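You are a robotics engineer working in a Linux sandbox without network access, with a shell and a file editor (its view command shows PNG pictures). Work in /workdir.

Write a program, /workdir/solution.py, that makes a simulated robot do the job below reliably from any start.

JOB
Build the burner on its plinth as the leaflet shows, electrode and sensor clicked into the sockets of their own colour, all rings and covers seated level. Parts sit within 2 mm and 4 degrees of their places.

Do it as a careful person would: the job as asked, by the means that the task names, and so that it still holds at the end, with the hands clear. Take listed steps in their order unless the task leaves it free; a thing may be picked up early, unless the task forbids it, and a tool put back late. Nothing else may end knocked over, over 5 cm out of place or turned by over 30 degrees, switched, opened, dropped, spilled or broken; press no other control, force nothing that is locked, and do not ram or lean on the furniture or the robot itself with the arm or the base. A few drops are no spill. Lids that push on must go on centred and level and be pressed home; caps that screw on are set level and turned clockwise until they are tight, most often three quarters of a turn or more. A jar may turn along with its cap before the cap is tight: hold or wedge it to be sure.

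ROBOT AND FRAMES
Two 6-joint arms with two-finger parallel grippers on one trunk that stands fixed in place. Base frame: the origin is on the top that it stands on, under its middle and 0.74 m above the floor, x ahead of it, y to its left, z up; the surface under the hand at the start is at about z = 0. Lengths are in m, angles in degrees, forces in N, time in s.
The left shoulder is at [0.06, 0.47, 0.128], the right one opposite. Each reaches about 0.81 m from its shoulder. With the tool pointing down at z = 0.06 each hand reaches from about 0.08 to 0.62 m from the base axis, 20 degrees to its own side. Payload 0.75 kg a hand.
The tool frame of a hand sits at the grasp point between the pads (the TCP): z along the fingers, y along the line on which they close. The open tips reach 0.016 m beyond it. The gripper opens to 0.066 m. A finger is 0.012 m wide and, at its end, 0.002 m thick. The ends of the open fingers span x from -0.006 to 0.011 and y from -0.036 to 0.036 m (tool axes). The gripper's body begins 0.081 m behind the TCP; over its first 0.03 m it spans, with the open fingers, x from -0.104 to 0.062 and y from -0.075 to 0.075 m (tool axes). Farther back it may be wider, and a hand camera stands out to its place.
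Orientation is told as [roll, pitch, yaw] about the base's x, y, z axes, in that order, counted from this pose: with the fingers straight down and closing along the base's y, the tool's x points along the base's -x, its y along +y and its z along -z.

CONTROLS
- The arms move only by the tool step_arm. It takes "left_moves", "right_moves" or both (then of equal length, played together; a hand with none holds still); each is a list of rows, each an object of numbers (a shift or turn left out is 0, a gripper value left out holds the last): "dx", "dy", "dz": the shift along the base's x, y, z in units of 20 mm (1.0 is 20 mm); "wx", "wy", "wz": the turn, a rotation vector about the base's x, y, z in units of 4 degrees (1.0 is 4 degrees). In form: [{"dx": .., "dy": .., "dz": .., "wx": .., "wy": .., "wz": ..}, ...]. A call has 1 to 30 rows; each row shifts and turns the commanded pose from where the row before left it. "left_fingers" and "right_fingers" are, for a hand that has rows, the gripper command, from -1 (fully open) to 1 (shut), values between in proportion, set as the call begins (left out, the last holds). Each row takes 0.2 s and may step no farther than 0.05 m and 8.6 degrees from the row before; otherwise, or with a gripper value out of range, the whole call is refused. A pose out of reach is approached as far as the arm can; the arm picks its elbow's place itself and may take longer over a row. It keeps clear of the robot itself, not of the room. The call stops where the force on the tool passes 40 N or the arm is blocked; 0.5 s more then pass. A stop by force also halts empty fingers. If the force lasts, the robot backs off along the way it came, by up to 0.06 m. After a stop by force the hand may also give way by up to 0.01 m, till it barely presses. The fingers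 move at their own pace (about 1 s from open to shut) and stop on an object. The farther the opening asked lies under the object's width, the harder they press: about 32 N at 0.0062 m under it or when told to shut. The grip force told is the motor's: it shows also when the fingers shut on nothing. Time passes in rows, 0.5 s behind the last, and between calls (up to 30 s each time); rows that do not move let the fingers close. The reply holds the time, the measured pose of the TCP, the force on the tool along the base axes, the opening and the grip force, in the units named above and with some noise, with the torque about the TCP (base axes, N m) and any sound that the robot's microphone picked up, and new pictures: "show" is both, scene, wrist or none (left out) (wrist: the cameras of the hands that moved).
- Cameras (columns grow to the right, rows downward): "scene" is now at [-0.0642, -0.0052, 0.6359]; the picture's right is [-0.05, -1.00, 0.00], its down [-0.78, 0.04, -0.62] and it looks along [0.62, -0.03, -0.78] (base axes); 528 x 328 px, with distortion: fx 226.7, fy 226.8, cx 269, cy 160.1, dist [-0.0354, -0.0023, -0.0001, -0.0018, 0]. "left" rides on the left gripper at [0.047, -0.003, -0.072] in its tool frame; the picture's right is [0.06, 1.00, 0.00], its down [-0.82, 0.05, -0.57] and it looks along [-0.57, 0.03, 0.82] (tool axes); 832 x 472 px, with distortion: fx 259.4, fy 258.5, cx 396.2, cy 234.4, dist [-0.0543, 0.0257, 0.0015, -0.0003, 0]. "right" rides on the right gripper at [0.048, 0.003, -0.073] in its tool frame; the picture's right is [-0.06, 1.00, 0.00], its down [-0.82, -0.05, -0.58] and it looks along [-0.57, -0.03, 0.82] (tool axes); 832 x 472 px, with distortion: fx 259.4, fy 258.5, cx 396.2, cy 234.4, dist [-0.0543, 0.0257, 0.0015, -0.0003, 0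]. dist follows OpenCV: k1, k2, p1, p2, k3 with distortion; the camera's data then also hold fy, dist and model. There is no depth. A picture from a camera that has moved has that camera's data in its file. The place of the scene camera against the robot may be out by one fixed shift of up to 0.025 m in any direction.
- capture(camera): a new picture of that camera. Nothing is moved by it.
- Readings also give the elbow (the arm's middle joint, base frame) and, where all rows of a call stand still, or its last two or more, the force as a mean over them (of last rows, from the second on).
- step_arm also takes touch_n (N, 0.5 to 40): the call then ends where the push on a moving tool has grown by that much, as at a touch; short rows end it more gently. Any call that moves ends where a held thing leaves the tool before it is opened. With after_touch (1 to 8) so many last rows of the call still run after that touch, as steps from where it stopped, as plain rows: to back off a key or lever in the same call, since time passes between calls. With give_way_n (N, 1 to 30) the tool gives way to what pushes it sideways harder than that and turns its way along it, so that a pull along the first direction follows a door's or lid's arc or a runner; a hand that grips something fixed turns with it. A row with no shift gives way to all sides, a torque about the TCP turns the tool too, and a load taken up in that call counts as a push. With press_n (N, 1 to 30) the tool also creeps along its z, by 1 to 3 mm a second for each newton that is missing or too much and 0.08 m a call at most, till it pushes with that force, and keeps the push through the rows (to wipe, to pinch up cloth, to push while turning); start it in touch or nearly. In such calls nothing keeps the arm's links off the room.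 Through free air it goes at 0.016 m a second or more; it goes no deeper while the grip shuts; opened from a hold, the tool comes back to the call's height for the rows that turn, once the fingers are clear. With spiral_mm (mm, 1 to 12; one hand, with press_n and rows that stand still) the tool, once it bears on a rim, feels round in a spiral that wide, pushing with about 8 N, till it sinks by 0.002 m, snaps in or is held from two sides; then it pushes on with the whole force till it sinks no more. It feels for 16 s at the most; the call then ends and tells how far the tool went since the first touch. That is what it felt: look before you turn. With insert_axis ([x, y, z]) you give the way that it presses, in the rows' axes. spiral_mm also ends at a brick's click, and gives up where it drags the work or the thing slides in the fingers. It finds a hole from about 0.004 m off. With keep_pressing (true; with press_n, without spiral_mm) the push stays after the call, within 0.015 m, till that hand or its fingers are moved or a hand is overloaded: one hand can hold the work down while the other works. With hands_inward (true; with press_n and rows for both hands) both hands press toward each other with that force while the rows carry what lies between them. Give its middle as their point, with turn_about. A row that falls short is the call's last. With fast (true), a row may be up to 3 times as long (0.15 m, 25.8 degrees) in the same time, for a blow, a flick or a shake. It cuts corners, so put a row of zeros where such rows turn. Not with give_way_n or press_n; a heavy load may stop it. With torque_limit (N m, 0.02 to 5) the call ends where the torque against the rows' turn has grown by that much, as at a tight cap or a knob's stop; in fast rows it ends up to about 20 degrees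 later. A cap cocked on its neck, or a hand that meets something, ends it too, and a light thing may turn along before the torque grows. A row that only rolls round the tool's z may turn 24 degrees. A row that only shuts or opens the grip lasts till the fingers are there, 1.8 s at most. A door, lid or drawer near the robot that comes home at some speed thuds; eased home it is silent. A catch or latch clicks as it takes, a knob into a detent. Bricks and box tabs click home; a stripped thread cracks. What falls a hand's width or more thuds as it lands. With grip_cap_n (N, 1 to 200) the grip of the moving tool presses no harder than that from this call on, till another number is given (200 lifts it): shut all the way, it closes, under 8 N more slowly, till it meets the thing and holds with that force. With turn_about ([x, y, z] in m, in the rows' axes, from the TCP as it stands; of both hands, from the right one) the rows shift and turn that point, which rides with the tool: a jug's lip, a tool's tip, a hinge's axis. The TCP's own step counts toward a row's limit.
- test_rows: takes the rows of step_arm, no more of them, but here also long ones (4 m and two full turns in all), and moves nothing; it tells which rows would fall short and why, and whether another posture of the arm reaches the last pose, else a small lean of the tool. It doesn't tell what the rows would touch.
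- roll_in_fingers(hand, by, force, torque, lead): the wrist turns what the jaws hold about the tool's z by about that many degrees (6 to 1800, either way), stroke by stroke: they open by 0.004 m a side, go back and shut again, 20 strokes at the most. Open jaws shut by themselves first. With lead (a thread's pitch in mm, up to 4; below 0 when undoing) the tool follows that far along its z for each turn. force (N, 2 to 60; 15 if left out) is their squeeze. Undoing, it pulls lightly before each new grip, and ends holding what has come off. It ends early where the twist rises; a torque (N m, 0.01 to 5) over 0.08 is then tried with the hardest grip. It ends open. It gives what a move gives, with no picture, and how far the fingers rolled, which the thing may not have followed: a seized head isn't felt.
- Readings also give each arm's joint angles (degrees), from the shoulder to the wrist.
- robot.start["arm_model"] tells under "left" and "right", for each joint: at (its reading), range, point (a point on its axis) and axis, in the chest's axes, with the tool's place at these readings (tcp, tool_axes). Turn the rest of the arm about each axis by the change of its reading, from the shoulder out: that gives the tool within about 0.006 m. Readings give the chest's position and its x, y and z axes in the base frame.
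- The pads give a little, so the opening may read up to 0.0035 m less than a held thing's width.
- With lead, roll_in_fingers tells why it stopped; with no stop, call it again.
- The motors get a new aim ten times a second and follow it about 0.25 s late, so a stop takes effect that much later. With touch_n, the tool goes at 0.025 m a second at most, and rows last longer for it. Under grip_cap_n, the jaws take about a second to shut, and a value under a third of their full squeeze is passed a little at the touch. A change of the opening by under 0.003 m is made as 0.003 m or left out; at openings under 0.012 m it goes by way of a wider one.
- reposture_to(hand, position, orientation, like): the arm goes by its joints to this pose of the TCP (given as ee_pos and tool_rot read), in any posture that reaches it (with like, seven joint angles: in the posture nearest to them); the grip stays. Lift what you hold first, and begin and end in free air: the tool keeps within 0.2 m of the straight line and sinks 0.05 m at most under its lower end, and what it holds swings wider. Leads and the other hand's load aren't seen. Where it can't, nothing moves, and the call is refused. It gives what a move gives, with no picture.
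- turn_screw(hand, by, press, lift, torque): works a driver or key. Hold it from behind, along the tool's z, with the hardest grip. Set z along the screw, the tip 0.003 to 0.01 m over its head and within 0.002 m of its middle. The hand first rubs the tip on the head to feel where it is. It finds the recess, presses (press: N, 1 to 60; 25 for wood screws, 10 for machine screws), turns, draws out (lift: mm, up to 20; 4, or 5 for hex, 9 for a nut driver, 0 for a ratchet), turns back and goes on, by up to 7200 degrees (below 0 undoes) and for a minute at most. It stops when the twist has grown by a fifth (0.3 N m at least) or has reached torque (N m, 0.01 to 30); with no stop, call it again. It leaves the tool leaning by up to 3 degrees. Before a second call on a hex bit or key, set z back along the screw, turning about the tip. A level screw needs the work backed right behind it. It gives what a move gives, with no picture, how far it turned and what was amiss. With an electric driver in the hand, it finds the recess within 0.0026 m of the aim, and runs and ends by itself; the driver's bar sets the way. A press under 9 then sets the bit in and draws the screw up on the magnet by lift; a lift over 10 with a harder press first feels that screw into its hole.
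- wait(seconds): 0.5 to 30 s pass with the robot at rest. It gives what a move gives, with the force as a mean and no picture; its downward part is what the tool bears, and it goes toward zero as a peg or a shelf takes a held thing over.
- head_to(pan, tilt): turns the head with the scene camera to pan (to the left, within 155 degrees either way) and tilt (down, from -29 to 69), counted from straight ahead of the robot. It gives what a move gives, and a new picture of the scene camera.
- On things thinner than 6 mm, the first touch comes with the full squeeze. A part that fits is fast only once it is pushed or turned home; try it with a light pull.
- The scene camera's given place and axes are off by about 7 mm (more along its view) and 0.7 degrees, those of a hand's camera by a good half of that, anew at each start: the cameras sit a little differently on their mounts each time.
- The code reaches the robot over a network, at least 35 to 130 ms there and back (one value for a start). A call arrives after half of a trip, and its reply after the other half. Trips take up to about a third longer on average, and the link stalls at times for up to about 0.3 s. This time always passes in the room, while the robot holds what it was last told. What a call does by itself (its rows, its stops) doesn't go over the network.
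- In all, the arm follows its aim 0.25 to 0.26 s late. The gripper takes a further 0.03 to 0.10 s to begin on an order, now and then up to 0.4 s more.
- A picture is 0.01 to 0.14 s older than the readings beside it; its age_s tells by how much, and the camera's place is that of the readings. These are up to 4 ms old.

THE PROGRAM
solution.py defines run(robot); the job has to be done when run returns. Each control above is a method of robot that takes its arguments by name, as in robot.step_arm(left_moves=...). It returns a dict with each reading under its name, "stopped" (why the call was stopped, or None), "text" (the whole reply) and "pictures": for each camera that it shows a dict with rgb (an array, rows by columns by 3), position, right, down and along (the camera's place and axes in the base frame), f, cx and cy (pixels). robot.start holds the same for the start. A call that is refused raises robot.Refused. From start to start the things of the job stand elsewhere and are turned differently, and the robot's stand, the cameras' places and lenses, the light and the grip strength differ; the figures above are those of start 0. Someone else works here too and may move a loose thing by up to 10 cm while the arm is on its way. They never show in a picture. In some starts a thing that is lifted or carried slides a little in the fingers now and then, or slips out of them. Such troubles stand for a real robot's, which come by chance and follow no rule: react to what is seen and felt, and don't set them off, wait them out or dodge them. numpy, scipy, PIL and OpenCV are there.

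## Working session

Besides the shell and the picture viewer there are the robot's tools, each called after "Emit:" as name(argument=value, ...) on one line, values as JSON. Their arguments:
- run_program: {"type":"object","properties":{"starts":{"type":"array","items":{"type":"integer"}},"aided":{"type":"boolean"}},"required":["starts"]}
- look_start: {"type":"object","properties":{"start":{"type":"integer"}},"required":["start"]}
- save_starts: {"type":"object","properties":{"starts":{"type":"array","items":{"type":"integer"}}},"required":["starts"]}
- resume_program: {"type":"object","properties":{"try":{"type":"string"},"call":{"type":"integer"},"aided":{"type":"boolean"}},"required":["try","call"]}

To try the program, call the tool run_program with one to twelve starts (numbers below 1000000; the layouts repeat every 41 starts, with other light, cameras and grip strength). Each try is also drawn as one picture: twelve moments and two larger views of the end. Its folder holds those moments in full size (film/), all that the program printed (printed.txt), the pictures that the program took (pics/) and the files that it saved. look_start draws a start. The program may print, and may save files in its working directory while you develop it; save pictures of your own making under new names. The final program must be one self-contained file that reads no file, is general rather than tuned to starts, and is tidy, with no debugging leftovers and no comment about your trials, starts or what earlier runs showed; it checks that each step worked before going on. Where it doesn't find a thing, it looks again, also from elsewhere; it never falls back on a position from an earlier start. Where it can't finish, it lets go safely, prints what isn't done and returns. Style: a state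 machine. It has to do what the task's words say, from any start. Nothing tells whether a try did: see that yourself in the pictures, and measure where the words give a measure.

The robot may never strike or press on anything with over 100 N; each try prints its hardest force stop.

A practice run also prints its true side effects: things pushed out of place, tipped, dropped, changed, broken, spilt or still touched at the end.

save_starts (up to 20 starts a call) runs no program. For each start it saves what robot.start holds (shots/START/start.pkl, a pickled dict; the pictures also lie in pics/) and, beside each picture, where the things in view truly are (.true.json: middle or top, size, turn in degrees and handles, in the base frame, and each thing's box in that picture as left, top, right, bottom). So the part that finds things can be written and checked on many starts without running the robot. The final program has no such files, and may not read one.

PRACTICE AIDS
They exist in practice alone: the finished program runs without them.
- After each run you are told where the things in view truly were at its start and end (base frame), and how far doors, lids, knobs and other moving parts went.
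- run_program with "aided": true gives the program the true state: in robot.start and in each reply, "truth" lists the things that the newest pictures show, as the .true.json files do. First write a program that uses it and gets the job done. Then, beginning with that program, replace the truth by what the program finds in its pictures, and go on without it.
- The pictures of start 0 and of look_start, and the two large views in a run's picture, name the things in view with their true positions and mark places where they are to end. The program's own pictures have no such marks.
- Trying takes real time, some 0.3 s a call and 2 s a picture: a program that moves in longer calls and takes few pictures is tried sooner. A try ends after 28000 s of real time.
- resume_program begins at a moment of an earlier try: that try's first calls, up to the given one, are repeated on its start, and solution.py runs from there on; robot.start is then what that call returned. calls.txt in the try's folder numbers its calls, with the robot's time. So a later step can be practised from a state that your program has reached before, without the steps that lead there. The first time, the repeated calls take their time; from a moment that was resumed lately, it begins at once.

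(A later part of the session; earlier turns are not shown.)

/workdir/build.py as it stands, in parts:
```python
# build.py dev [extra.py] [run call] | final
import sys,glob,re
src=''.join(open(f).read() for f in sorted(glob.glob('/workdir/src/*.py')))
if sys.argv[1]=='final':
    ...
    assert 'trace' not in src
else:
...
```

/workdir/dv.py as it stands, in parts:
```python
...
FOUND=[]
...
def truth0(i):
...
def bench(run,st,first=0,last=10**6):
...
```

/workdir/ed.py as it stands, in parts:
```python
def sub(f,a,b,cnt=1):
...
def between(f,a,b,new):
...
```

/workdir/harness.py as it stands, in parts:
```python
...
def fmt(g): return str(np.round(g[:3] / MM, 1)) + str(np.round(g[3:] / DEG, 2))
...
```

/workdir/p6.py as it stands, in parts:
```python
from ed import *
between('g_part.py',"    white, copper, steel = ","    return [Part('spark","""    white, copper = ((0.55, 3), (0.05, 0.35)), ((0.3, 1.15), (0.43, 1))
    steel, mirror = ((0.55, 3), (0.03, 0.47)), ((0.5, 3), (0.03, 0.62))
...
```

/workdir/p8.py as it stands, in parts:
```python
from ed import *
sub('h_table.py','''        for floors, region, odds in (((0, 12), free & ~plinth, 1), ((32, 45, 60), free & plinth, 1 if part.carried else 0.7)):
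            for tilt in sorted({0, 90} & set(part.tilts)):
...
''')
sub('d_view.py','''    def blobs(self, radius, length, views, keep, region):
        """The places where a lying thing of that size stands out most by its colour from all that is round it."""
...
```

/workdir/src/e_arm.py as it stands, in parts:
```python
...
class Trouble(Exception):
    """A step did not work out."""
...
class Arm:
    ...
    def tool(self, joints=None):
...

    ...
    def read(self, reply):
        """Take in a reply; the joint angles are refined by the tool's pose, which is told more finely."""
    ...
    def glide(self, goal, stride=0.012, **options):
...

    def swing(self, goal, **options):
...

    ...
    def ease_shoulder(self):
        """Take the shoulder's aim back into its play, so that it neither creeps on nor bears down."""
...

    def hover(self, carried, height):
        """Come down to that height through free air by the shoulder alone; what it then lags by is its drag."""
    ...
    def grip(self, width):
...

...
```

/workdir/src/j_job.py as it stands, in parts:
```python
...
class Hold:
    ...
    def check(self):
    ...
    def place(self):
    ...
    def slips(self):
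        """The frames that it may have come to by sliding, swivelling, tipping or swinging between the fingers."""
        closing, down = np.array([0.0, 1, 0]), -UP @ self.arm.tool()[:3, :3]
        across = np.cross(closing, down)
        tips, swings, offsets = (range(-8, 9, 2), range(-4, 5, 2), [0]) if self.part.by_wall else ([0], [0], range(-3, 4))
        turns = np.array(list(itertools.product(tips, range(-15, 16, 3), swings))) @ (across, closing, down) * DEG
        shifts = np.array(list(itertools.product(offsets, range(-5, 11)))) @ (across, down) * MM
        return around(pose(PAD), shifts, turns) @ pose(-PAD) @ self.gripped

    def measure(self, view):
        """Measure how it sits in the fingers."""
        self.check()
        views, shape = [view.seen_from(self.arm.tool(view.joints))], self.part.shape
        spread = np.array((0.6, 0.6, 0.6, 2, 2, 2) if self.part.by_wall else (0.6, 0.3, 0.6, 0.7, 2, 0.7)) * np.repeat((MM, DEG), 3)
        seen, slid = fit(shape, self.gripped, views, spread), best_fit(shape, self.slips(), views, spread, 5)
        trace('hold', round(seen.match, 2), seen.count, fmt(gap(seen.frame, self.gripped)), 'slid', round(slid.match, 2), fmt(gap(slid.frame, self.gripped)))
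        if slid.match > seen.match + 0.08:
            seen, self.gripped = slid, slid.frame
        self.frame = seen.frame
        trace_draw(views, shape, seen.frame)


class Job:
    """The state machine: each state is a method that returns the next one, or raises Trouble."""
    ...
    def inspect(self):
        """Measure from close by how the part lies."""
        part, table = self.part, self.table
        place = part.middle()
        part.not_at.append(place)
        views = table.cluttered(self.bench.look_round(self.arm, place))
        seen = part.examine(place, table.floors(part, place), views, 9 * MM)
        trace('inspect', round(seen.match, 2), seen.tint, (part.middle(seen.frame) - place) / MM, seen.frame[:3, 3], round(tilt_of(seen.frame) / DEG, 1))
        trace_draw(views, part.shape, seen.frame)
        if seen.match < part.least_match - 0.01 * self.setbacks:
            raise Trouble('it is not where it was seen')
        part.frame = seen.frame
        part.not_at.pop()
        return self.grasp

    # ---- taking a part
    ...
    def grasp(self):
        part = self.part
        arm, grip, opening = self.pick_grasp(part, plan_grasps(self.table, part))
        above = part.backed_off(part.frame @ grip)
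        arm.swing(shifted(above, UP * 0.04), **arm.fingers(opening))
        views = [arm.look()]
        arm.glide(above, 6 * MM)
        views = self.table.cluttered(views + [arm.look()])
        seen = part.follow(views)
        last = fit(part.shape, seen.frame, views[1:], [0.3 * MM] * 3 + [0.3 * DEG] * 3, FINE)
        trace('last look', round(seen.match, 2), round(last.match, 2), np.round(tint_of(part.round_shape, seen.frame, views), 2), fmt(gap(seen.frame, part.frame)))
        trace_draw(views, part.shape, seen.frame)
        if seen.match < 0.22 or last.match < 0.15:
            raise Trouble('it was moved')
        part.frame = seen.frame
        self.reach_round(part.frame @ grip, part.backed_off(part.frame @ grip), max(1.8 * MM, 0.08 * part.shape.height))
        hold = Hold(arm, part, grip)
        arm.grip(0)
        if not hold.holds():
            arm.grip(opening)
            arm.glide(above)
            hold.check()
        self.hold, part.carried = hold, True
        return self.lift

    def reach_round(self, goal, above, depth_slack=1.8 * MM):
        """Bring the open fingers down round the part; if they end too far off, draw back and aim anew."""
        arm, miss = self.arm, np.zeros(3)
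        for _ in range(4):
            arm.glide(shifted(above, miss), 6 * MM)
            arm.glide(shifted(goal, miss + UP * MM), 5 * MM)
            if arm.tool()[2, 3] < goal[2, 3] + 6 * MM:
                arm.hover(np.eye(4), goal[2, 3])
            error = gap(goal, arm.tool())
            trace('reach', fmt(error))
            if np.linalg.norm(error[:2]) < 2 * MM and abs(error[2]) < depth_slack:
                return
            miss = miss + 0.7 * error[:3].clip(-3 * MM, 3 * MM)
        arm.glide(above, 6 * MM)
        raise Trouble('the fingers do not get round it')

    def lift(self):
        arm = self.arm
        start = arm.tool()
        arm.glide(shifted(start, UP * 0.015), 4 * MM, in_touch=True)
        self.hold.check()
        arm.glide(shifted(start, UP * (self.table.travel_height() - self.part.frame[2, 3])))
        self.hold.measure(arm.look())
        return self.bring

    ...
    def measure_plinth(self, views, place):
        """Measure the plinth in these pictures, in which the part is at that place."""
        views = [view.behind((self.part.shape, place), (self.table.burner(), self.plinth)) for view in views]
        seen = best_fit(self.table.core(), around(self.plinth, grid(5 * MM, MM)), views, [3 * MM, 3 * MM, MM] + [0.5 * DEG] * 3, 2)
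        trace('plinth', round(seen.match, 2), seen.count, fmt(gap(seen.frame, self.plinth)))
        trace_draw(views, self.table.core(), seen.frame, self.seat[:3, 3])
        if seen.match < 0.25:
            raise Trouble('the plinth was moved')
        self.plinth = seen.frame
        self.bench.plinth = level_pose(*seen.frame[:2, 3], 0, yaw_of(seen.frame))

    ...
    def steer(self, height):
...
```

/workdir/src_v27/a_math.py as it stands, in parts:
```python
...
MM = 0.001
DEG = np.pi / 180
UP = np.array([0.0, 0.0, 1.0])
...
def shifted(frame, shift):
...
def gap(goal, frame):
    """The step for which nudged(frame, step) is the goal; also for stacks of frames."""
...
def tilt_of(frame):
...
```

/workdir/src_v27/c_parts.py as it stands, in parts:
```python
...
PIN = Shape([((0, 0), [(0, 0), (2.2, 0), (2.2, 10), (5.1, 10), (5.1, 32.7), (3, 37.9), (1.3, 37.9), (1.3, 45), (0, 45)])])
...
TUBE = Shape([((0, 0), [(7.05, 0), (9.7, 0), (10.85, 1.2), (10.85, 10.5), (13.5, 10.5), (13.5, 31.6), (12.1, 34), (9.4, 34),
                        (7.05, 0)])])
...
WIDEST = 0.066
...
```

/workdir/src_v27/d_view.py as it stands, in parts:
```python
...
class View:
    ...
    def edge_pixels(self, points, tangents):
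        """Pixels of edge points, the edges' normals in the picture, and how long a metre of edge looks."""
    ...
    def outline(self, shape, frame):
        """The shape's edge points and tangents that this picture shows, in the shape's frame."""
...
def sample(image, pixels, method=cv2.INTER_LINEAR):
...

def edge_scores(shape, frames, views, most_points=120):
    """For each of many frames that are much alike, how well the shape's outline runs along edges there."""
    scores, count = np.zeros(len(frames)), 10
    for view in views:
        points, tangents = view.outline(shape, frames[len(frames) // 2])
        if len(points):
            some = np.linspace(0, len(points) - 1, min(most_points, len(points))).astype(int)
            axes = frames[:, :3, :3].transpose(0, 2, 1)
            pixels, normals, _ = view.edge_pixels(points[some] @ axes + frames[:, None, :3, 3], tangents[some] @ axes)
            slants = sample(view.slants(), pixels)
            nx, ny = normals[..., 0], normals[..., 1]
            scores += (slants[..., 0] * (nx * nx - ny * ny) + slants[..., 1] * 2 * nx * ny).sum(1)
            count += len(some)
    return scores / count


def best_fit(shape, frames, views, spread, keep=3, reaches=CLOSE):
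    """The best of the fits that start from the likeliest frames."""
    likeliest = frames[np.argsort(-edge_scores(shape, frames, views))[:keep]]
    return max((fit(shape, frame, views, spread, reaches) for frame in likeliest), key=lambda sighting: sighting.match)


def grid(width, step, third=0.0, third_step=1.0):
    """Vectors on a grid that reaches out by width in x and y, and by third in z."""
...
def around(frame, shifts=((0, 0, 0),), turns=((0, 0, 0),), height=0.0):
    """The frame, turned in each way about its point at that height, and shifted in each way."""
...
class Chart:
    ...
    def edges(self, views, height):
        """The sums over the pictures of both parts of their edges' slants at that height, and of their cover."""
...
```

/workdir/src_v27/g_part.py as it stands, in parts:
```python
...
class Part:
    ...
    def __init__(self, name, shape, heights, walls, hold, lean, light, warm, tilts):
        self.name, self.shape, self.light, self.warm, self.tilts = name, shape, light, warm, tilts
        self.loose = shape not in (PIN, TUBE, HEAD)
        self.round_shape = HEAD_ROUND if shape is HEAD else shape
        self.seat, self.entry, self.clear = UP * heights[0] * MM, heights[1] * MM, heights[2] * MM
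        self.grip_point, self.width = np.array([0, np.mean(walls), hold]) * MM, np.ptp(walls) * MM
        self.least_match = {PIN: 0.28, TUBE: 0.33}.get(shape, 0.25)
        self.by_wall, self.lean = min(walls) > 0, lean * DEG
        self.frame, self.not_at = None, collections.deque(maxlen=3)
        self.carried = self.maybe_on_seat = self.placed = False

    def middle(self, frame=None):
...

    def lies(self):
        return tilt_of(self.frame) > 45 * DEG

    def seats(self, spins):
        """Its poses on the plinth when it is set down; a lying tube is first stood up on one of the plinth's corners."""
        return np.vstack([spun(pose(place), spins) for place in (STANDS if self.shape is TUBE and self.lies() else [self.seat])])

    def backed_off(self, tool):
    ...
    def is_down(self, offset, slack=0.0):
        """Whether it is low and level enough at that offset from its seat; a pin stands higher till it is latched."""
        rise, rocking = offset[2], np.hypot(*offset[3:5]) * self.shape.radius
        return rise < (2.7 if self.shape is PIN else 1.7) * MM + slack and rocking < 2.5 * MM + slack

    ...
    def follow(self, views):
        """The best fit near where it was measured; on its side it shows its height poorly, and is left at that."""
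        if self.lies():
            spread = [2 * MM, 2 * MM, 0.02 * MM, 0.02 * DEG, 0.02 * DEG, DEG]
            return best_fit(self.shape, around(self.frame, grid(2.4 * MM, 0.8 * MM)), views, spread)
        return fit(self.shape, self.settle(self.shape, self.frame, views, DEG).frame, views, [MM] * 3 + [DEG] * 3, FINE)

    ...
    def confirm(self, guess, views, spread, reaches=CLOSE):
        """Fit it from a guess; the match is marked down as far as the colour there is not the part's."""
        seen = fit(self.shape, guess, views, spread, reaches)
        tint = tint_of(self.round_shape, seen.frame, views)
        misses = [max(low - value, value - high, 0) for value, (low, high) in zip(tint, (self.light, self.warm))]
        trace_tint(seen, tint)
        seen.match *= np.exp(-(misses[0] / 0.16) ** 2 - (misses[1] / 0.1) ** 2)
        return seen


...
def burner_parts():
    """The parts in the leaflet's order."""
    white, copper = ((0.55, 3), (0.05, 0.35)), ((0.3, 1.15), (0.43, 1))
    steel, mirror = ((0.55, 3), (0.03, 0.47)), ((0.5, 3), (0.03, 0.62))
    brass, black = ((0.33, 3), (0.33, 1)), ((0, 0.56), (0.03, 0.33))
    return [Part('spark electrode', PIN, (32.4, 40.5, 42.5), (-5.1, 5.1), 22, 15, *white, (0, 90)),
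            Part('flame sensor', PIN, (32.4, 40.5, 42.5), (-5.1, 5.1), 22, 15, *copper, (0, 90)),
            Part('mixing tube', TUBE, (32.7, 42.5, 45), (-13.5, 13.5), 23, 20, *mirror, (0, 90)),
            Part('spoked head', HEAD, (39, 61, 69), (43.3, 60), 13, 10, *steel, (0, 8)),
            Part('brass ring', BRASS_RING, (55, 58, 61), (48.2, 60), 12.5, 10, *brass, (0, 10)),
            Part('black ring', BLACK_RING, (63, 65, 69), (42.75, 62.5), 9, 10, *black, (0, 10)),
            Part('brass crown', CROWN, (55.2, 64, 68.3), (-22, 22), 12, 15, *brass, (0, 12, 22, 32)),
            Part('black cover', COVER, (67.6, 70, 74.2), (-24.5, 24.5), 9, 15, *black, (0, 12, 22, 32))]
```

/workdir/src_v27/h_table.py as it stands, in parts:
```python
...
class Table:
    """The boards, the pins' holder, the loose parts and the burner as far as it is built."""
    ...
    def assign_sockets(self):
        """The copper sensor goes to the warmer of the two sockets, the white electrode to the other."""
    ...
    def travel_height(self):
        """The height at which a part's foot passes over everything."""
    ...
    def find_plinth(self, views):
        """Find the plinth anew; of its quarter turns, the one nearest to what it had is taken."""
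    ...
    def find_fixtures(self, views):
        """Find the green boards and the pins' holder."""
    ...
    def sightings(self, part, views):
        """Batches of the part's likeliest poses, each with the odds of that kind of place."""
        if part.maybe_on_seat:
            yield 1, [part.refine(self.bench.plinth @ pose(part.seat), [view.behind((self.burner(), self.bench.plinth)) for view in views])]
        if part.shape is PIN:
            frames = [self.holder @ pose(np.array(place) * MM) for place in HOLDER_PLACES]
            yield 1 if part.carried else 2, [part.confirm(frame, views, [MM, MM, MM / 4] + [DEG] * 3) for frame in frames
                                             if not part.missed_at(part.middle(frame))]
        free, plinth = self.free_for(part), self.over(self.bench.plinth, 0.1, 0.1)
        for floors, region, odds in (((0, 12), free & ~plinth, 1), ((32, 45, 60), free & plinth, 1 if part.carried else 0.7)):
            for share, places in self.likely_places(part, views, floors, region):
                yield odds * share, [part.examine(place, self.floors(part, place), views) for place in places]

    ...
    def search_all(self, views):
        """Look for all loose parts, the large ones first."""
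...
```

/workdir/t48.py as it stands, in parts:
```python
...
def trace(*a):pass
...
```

```bash
cd /workdir && python3 - <<'E'
from ed import *
between('d_view.py',"def edge_scores(","def best_fit(",'''def slants_under(shape, frames, views, most_points):
    """For many frames that are much alike, at points of the outline: how clear an edge is there, and how far along it."""
    clear, along = [np.zeros((len(frames), 0))], [np.zeros((len(frames), 0))]
    for view in views:
        points, tangents = view.outline(shape, frames[len(frames) // 2])
        if len(points):
            some = np.linspace(0, len(points) - 1, min(most_points, len(points))).astype(int)
            axes = frames[:, :3, :3].transpose(0, 2, 1)
            pixels, normals, _ = view.edge_pixels(points[some] @ axes + frames[:, None, :3, 3], tangents[some] @ axes)
            slants = sample(view.slants(), pixels)
            nx, ny = normals[..., 0], normals[..., 1]
            clear.append(np.linalg.norm(slants, axis=2))
            along.append(slants[..., 0] * (nx * nx - ny * ny) + slants[..., 1] * 2 * nx * ny)
    return np.hstack(clear), np.hstack(along)


def edge_scores(shape, frames, views, most_points=120):
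    """For each of the frames, how well the shape's outline runs along edges there."""
    along = slants_under(shape, frames, views, most_points)[1]
    return along.sum(1) / (along.shape[1] + 10)


def purity(shape, frame, views):
    """The share of the edges under the outline that run along it; on a mere pattern it is near 0."""
    clear, along = slants_under(shape, frame[None], views, 1000)
    return along.sum() / (clear.sum() + 1e-6)


''')
sub('g_part.py','''"""Fit it from a guess; the match is marked down as far as the colour there is not the part's."""''','''"""Fit it from a guess; the match is marked down as far as the edges are chance ones or the colour is not the part's."""''')
sub('g_part.py',"""        seen.match *= np.exp(""","""        seen.match *= np.clip(purity(self.shape, seen.frame, views) / 0.55, 0, 1) ** 2
        seen.match *= np.exp(""")
E
sed -n '/def slants_under/,/def grid/p' src/d_view.py | tail -15
cat > t57.py <<'E'
# search regression with margins: t57.py run:start ...
from dv import *
import dv,re
for a in sys.argv[1:]:
    rn,st=map(int,a.split(':'))
    N=open(f'runs/{rn:03d}_start{st}/notes.txt').read().split('\n')
    S=[(int(l.split()[0]),l.split()[3]) for l in N if ' == ' in l]
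    c0=[c for c,n in S if n=='survey'][0];c1=[c for c,n in S if n=='choose'][0]
    b,V,L=bench(rn,st,0,c1);tb=Table(b);b.views=[v for v in V if v.call<=c0][-12:];tb.assign_sockets();V=[v for v in V if v.call>c0]
    out=[];dv.trace=lambda *a: out.append(a);FOUND.clear()
    tb.find_plinth(V);tb.find_fixtures(V);tb.search_all(V)
    T=np.array([v['centre'] for k,v in truth0(st%41).items()]);s=''
    for o in out:
        if o[0]=='search':
            p=[p for p in tb.parts if p.name==o[1]][0]
            if p.frame is None: s+=o[1]+' NONE ';continue
            other=max([x.match for q,x in FOUND if q is p and np.linalg.norm(p.middle(x.frame)-p.middle())>.02]+[0])
            s+=f"{o[1].split()[-1]} {o[2]:.2f}({other:.2f})/{np.linalg.norm(T-o[3][0],axis=1).min()*1e3:.0f} "
    print(st,s,flush=True)
    del V,b,tb
E
(python3 t57.py 27:143 27:184 27:225 27:55 27:57 27:58 27:62 27:64 27:66 27:67 27:68 27:70 > o1.txt 2>&1 & python3 t57.py 25:102 25:61 25:41 25:42 23:59 23:69 23:56 22:8 21:39 20:12 23:73 23:80 > o2.txt 2>&1; wait); cat o1.txt o2.txt
```

```text
def purity(shape, frame, views):
    """The share of the edges under the outline that run along it; on a mere pattern it is near 0."""
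    clear, along = slants_under(shape, frame[None], views, 1000)
    return along.sum() / (clear.sum() + 1e-6)


def best_fit(shape, frames, views, spread, keep=3, reaches=CLOSE):
    """The best of the fits that start from the likeliest frames."""
    likeliest = frames[np.argsort(-edge_scores(shape, frames, views))[:keep]]
    return max((fit(shape, frame, views, spread, reaches) for frame in likeliest), key=lambda sighting: sighting.match)


def grid(width, step, third=0.0, third_step=1.0):
143 ring 0.60(0.01)/4 head 0.46(0.14)/6 ring 0.44(0.01)/7 cover 0.72(0.35)/4 crown 0.56(0.04)/3 tube 0.22(0.24)/5 electrode 0.53(0.00)/3 sensor 0.88(0.04)/3 
184 ring 0.61(0.00)/4 head 0.55(0.15)/5 ring 0.53(0.01)/6 cover 0.71(0.34)/4 crown 0.63(0.11)/3 tube 0.34(0.26)/5 electrode 0.58(0.00)/3 sensor 0.96(0.01)/4 
225 ring 0.65(0.01)/5 head 0.50(0.11)/7 ring 0.46(0.01)/8 cover 0.71(0.34)/6 crown 0.63(0.10)/4 tube 0.27(0.24)/6 electrode 0.53(0.00)/4 sensor 0.96(0.01)/4 
55 ring 0.64(0.00)/4 head 0.43(0.19)/3 ring 0.42(0.23)/5 cover 0.84(0.33)/3 crown 0.60(0.21)/2 tube 0.49(0.21)/3 electrode 0.76(0.00)/5 sensor 0.82(0.02)/4 
57 ring 0.53(0.00)/5 head 0.52(0.09)/2 ring 0.49(0.07)/3 cover 0.61(0.43)/5 crown 0.51(0.07)/4 tube 0.41(0.12)/3 electrode 0.53(0.00)/3 sensor 1.02(0.02)/3 
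58 ring 0.59(0.10)/11 head 0.48(0.21)/12 ring 0.49(0.07)/12 cover 0.82(0.05)/12 crown 0.61(0.19)/11 tube 0.49(0.10)/12 electrode 0.62(0.00)/12 sensor 0.94(0.01)/11 
62 ring 0.62(0.01)/5 head 0.42(0.22)/5 ring 0.47(0.02)/5 cover 0.78(0.19)/5 crown 0.61(0.19)/6 tube 0.49(0.09)/4 electrode 0.62(0.00)/5 sensor 0.98(0.01)/5 
64 ring 0.60(0.07)/6 head 0.55(0.22)/9 ring 0.52(0.13)/9 cover 0.68(0.13)/7 crown 0.59(0.19)/5 tube 0.52(0.20)/7 electrode 0.90(0.00)/5 sensor 0.78(0.05)/6 
66 ring 0.59(0.16)/5 head 0.53(0.24)/7 ring 0.50(0.01)/9 cover 0.81(0.30)/5 crown 0.61(0.20)/3 tube 0.55(0.06)/5 electrode 0.42(0.01)/4 sensor 0.82(0.00)/4 
67 ring 0.63(0.08)/4 head 0.56(0.20)/6 ring 0.52(0.09)/6 cover 0.66(0.44)/3 crown 0.60(0.19)/4 tube 0.55(0.23)/4 electrode 0.43(0.01)/5 sensor 0.95(0.01)/5 
68 ring 0.55(0.12)/2 head 0.39(0.20)/1 ring 0.49(0.00)/1 cover 0.83(0.41)/3 crown 0.48(0.15)/1 tube 0.45(0.09)/1 electrode 0.53(0.00)/2 sensor 0.74(0.03)/2 
70 ring 0.61(0.01)/5 head 0.57(0.23)/3 ring 0.57(0.12)/3 cover 0.73(0.11)/4 crown 0.59(0.12)/4 tube 0.47(0.10)/3 electrode 0.47(0.01)/5 sensor 0.99(0.01)/5 
102 ring 0.58(0.01)/4 head 0.47(0.14)/5 ring 0.43(0.00)/6 cover 0.65(0.34)/4 crown 0.58(0.05)/3 tube 0.27(0.25)/5 electrode 0.42(0.03)/2 sensor 0.82(0.00)/3 
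61 ring 0.57(0.01)/4 head 0.54(0.17)/6 ring 0.50(0.00)/7 cover 0.68(0.38)/5 crown 0.54(0.07)/3 tube 0.38(0.24)/6 electrode 0.37(0.06)/3 sensor 0.73(0.00)/4 
41 ring 0.63(0.20)/7 head 0.45(0.18)/12 ring 0.51(0.00)/10 cover 0.62(0.01)/5 crown 0.56(0.20)/7 tube 0.44(0.05)/6 electrode 0.77(0.00)/8 sensor 0.97(0.00)/7 
42 ring 0.57(0.06)/4 head 0.49(0.23)/4 ring 0.50(0.02)/4 cover 0.73(0.43)/4 crown 0.57(0.24)/4 tube 0.52(0.10)/4 electrode 0.64(0.00)/4 sensor 0.96(0.02)/3 
59 ring 0.58(0.00)/2 head 0.52(0.13)/2 ring 0.48(0.01)/2 cover 0.62(0.09)/3 crown 0.48(0.04)/2 tube 0.45(0.05)/2 electrode 0.59(0.01)/1 sensor 0.96(0.01)/1 
69 ring 0.50(0.08)/4 head 0.49(0.22)/3 ring 0.50(0.18)/3 cover 0.69(0.27)/4 crown 0.54(0.16)/5 tube 0.45(0.12)/2 electrode 0.33(0.27)/5 sensor 0.46(0.01)/4 
56 ring 0.59(0.13)/2 head 0.53(0.22)/3 ring 0.50(0.11)/3 cover 0.71(0.05)/2 crown 0.56(0.22)/2 tube 0.49(0.05)/1 electrode 0.65(0.01)/2 sensor 1.00(0.01)/1 
8 ring 0.51(0.01)/3 head 0.44(0.23)/4 ring 0.48(0.11)/5 cover 0.57(0.12)/5 crown 0.46(0.18)/11 tube 0.33(0.24)/3 electrode 0.37(0.22)/20 sensor 0.69(0.01)/2 
39 ring 0.55(0.04)/8 head 0.50(0.26)/5 ring 0.48(0.05)/4 cover 0.63(0.24)/7 crown 0.55(0.20)/7 tube 0.53(0.10)/4 electrode 0.34(0.33)/7 sensor 0.71(0.01)/7 
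12 ring 0.57(0.18)/5 head 0.57(0.22)/5 ring 0.55(0.02)/5 cover 0.61(0.37)/5 crown 0.54(0.15)/4 tube 0.50(0.14)/4 electrode 0.28(0.35)/4 sensor 0.77(0.00)/4 
73 ring 0.66(0.32)/4 head 0.58(0.21)/8 ring 0.55(0.01)/6 cover 0.83(0.03)/3 crown 0.59(0.16)/5 tube 0.57(0.26)/5 electrode 0.55(0.01)/5 sensor 1.06(0.01)/5 
80 ring 0.59(0.02)/7 head 0.46(0.25)/4 ring 0.48(0.01)/4 cover 0.61(0.33)/5 crown 0.55(0.20)/6 tube 0.44(0.18)/4 electrode 0.49(0.00)/7 sensor 0.88(0.01)/7 
```

```bash
cd /workdir && diff -r src src_v27 | head -90
```

```text
diff -r src/d_view.py src_v27/d_view.py
159,161c159,161
< def slants_under(shape, frames, views, most_points):
<     """For many frames that are much alike, at points of the outline: how clear an edge is there, and how far along it."""
<     clear, along = [np.zeros((len(frames), 0))], [np.zeros((len(frames), 0))]
---
> def edge_scores(shape, frames, views, most_points=120):
>     """For each of many frames that are much alike, how well the shape's outline runs along edges there."""
>     scores, count = np.zeros(len(frames)), 10
170,184c170,172
<             clear.append(np.linalg.norm(slants, axis=2))
<             along.append(slants[..., 0] * (nx * nx - ny * ny) + slants[..., 1] * 2 * nx * ny)
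<     return np.hstack(clear), np.hstack(along)
< 
< 
< def edge_scores(shape, frames, views, most_points=120):
<     """For each of the frames, how well the shape's outline runs along edges there."""
<     along = slants_under(shape, frames, views, most_points)[1]
<     return along.sum(1) / (along.shape[1] + 10)
< 
< 
< def purity(shape, frame, views):
<     """The share of the edges under the outline that run along it; on a mere pattern it is near 0."""
<     clear, along = slants_under(shape, frame[None], views, 1000)
<     return along.sum() / (clear.sum() + 1e-6)
---
>             scores += (slants[..., 0] * (nx * nx - ny * ny) + slants[..., 1] * 2 * nx * ny).sum(1)
>             count += len(some)
>     return scores / count
diff -r src/e_arm.py src_v27/e_arm.py
8a9,12
> def away_from_trunk(frame):
>     return unit(frame[:3, 3] * (1, 1, 0))
> 
> 
34a39
>     MOST_SAG = np.array([15 * MM] * 3 + [3 * DEG] * 3)
81,84d85
<     def outward(self, frame):
<         """The level direction away from the trunk or from this arm's base, whichever is nearer."""
<         return unit(min(((frame[:3, 3] - place) * (1, 1, 0) for place in (0, self.pivots[0])), key=np.linalg.norm))
< 
139c140,141
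<                 self.command, self.aim, self.sag = self.reading, self.joints, np.zeros(6)
---
>                 self.command, self.aim = self.reading, self.joints
>                 self.sag = self.sag.clip(-self.MOST_SAG, self.MOST_SAG)
185c187
<         goals = [shifted(goal, -margin * self.outward(goal)) for goal in goals]
---
>         goals = [shifted(goal, -margin * away_from_trunk(goal)) for goal in goals]
diff -r src/f_bench.py src_v27/f_bench.py
35c35
<             arm.glide(shifted(arm.tool(), 0.04 * UP + 0.03 * arm.outward(arm.tool())), in_touch=True)
---
>             arm.glide(shifted(arm.tool(), 0.04 * UP + 0.03 * away_from_trunk(arm.tool())), in_touch=True)
diff -r src/g_part.py src_v27/g_part.py
91c91
<         """Fit it from a guess; the match is marked down as far as the edges are chance ones or the colour is not the part's."""
---
>         """Fit it from a guess; the match is marked down as far as the colour there is not the part's."""
96d95
<         seen.match *= np.clip(purity(self.shape, seen.frame, views) / 0.55, 0, 1) ** 2
diff -r src/j_job.py src_v27/j_job.py
281,282c281,283
<             self.look_at_both()
<             trace('in', fmt(self.offset(hold.place())))
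---
>             if part.shape is not PIN:
>                 self.look_at_both()
>                 trace('in', fmt(self.offset(hold.place())))
```

```bash
cd /workdir && python3 - <<'E'
from ed import *
sub('g_part.py',"""        self.least_match = {PIN: 0.28, TUBE: 0.33}.get(shape, 0.25)
""","")
sub('g_part.py',"""    def lies(self):
        return tilt_of(self.frame) > 45 * DEG
""","""    def lies(self):
        return tilt_of(self.frame) > 45 * DEG

    def least_match(self):
        \"\"\"The match from which a sighting counts; pins and what lies on its side show few clear edges.\"\"\"
        return 0.2 if self.shape is PIN or self.lies() else 0.25
""")
sub('g_part.py','''at that offset from its seat; a pin stands higher till it is latched."""''','''at that offset from its seat."""''')
sub('g_part.py',"rise < (2.7 if self.shape is PIN else 1.7) * MM + slack","rise < 1.7 * MM + slack")
sub('g_part.py',"around(self.frame, grid(2.4 * MM, 0.8 * MM)), views, spread)","around(self.frame, grid(6 * MM, 0.75 * MM)), views, spread, 5)")
sub('g_part.py',"((0.3, 1.15), (0.43, 1))","((0.3, 1.15), (0.39, 1))")
sub('h_table.py',"yield 1 if part.carried else 2,","yield 1 if part.carried else 3,")
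sub('j_job.py',"range(-5, 11)","range(-8, 11)")
sub('j_job.py',"views, spread, 5)\n        trace('hold'","views, spread, 8)\n        trace('hold'")
sub('j_job.py',"""        if seen.match < part.least_match - 0.01 * self.setbacks:
            raise Trouble('it is not where it was seen')
        part.frame = seen.frame
""","""        part.frame = seen.frame
        if seen.match < part.least_match() - 0.005 * self.setbacks:
            raise Trouble('it is not where it was seen')
""")
sub('j_job.py',"if seen.match < 0.22 or last.match < 0.15:","if seen.match < part.least_match() - 0.03 or last.match < 0.14:")
sub('j_job.py',"""        if seen.match < 0.25:
            part.maybe_on_seat""","""        if seen.match < part.least_match():
            part.maybe_on_seat""")
between('j_job.py',"    def reach_round(","    def lift(",'''    def reach_round(self, goal, above, depth_slack=1.8 * MM):
        """Bring the open fingers down round the part; if they end too far off, draw back and aim anew."""
        arm, miss = self.arm, np.zeros(3)
        for leniency in (1, 1.25, 1.5, 1.75):
            arm.glide(shifted(above, miss), 6 * MM)
            arm.glide(shifted(goal, miss + UP * MM), 5 * MM)
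            landing = gap(goal, arm.tool())[:3]
            if landing[2] > -6 * MM:
                arm.hover(np.eye(4), goal[2, 3])
                if np.hypot(*gap(goal, arm.tool())[:2]) > 1.7 * MM:
                    arm.ease_shoulder()
                    arm.steer(goal, np.eye(4), 6 * DEG)
            error = gap(goal, arm.tool())
            trace('reach', fmt(error), 'landing', landing / MM)
            if np.hypot(*error[:2]) < 2 * MM * leniency and abs(error[2]) < depth_slack * leniency:
                return
            miss = miss + 0.6 * landing.clip(-3 * MM, 3 * MM)
        arm.glide(above, 6 * MM)
        raise Trouble('the fingers do not get round it')

''')
E
grep -n "least_match" src/*.py
cat > ex17.py <<'E'
# practice: each pin and the tube is let fall once, somewhere on its way
def run(robot):
    job = Job(robot)
    rng = np.random.default_rng(int(abs(robot.start['left_ee_pos'][0] + robot.start['right_ee_pos'][1]) * 1e4))
    dropped = set()
    real_lift, real_choose = job.lift, job.choose
    def lift():
        part, arm = job.part, job.arm
        if part.name in dropped: return real_lift()
        dropped.add(part.name)
        start = arm.tool()
        up = job.table.travel_height() - part.frame[2, 3]
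        if rng.random() < 0.6:
            arm.glide(shifted(start, UP * up * rng.uniform(0.3, 1)), 6 * MM)
        else:
            arm.glide(shifted(start, UP * up), 6 * MM)
            way = (job.bench.plinth[:3, 3] - start[:3, 3]) * (1, 1, 0) * rng.uniform(0.1, 0.9)
            arm.swing(shifted(arm.tool(), way))
        trace('DROP', part.name, job.hold.place()[:3, 3])
        arm.grip(WIDEST)
        job.hold.check()
    def choose():
        return job.finish if job.table.parts[2].placed else real_choose()
    job.lift, job.choose = lift, choose
    job.run()
E
python3 build.py dev ex17.py
```

```text
src/g_part.py:31:    def least_match(self):
src/j_job.py:142:        if seen.match < part.least_match() - 0.005 * self.setbacks:
src/j_job.py:173:        if seen.match < part.least_match() - 0.03 or last.match < 0.14:
src/j_job.py:338:        if seen.match < part.least_match():
1929 lines
```

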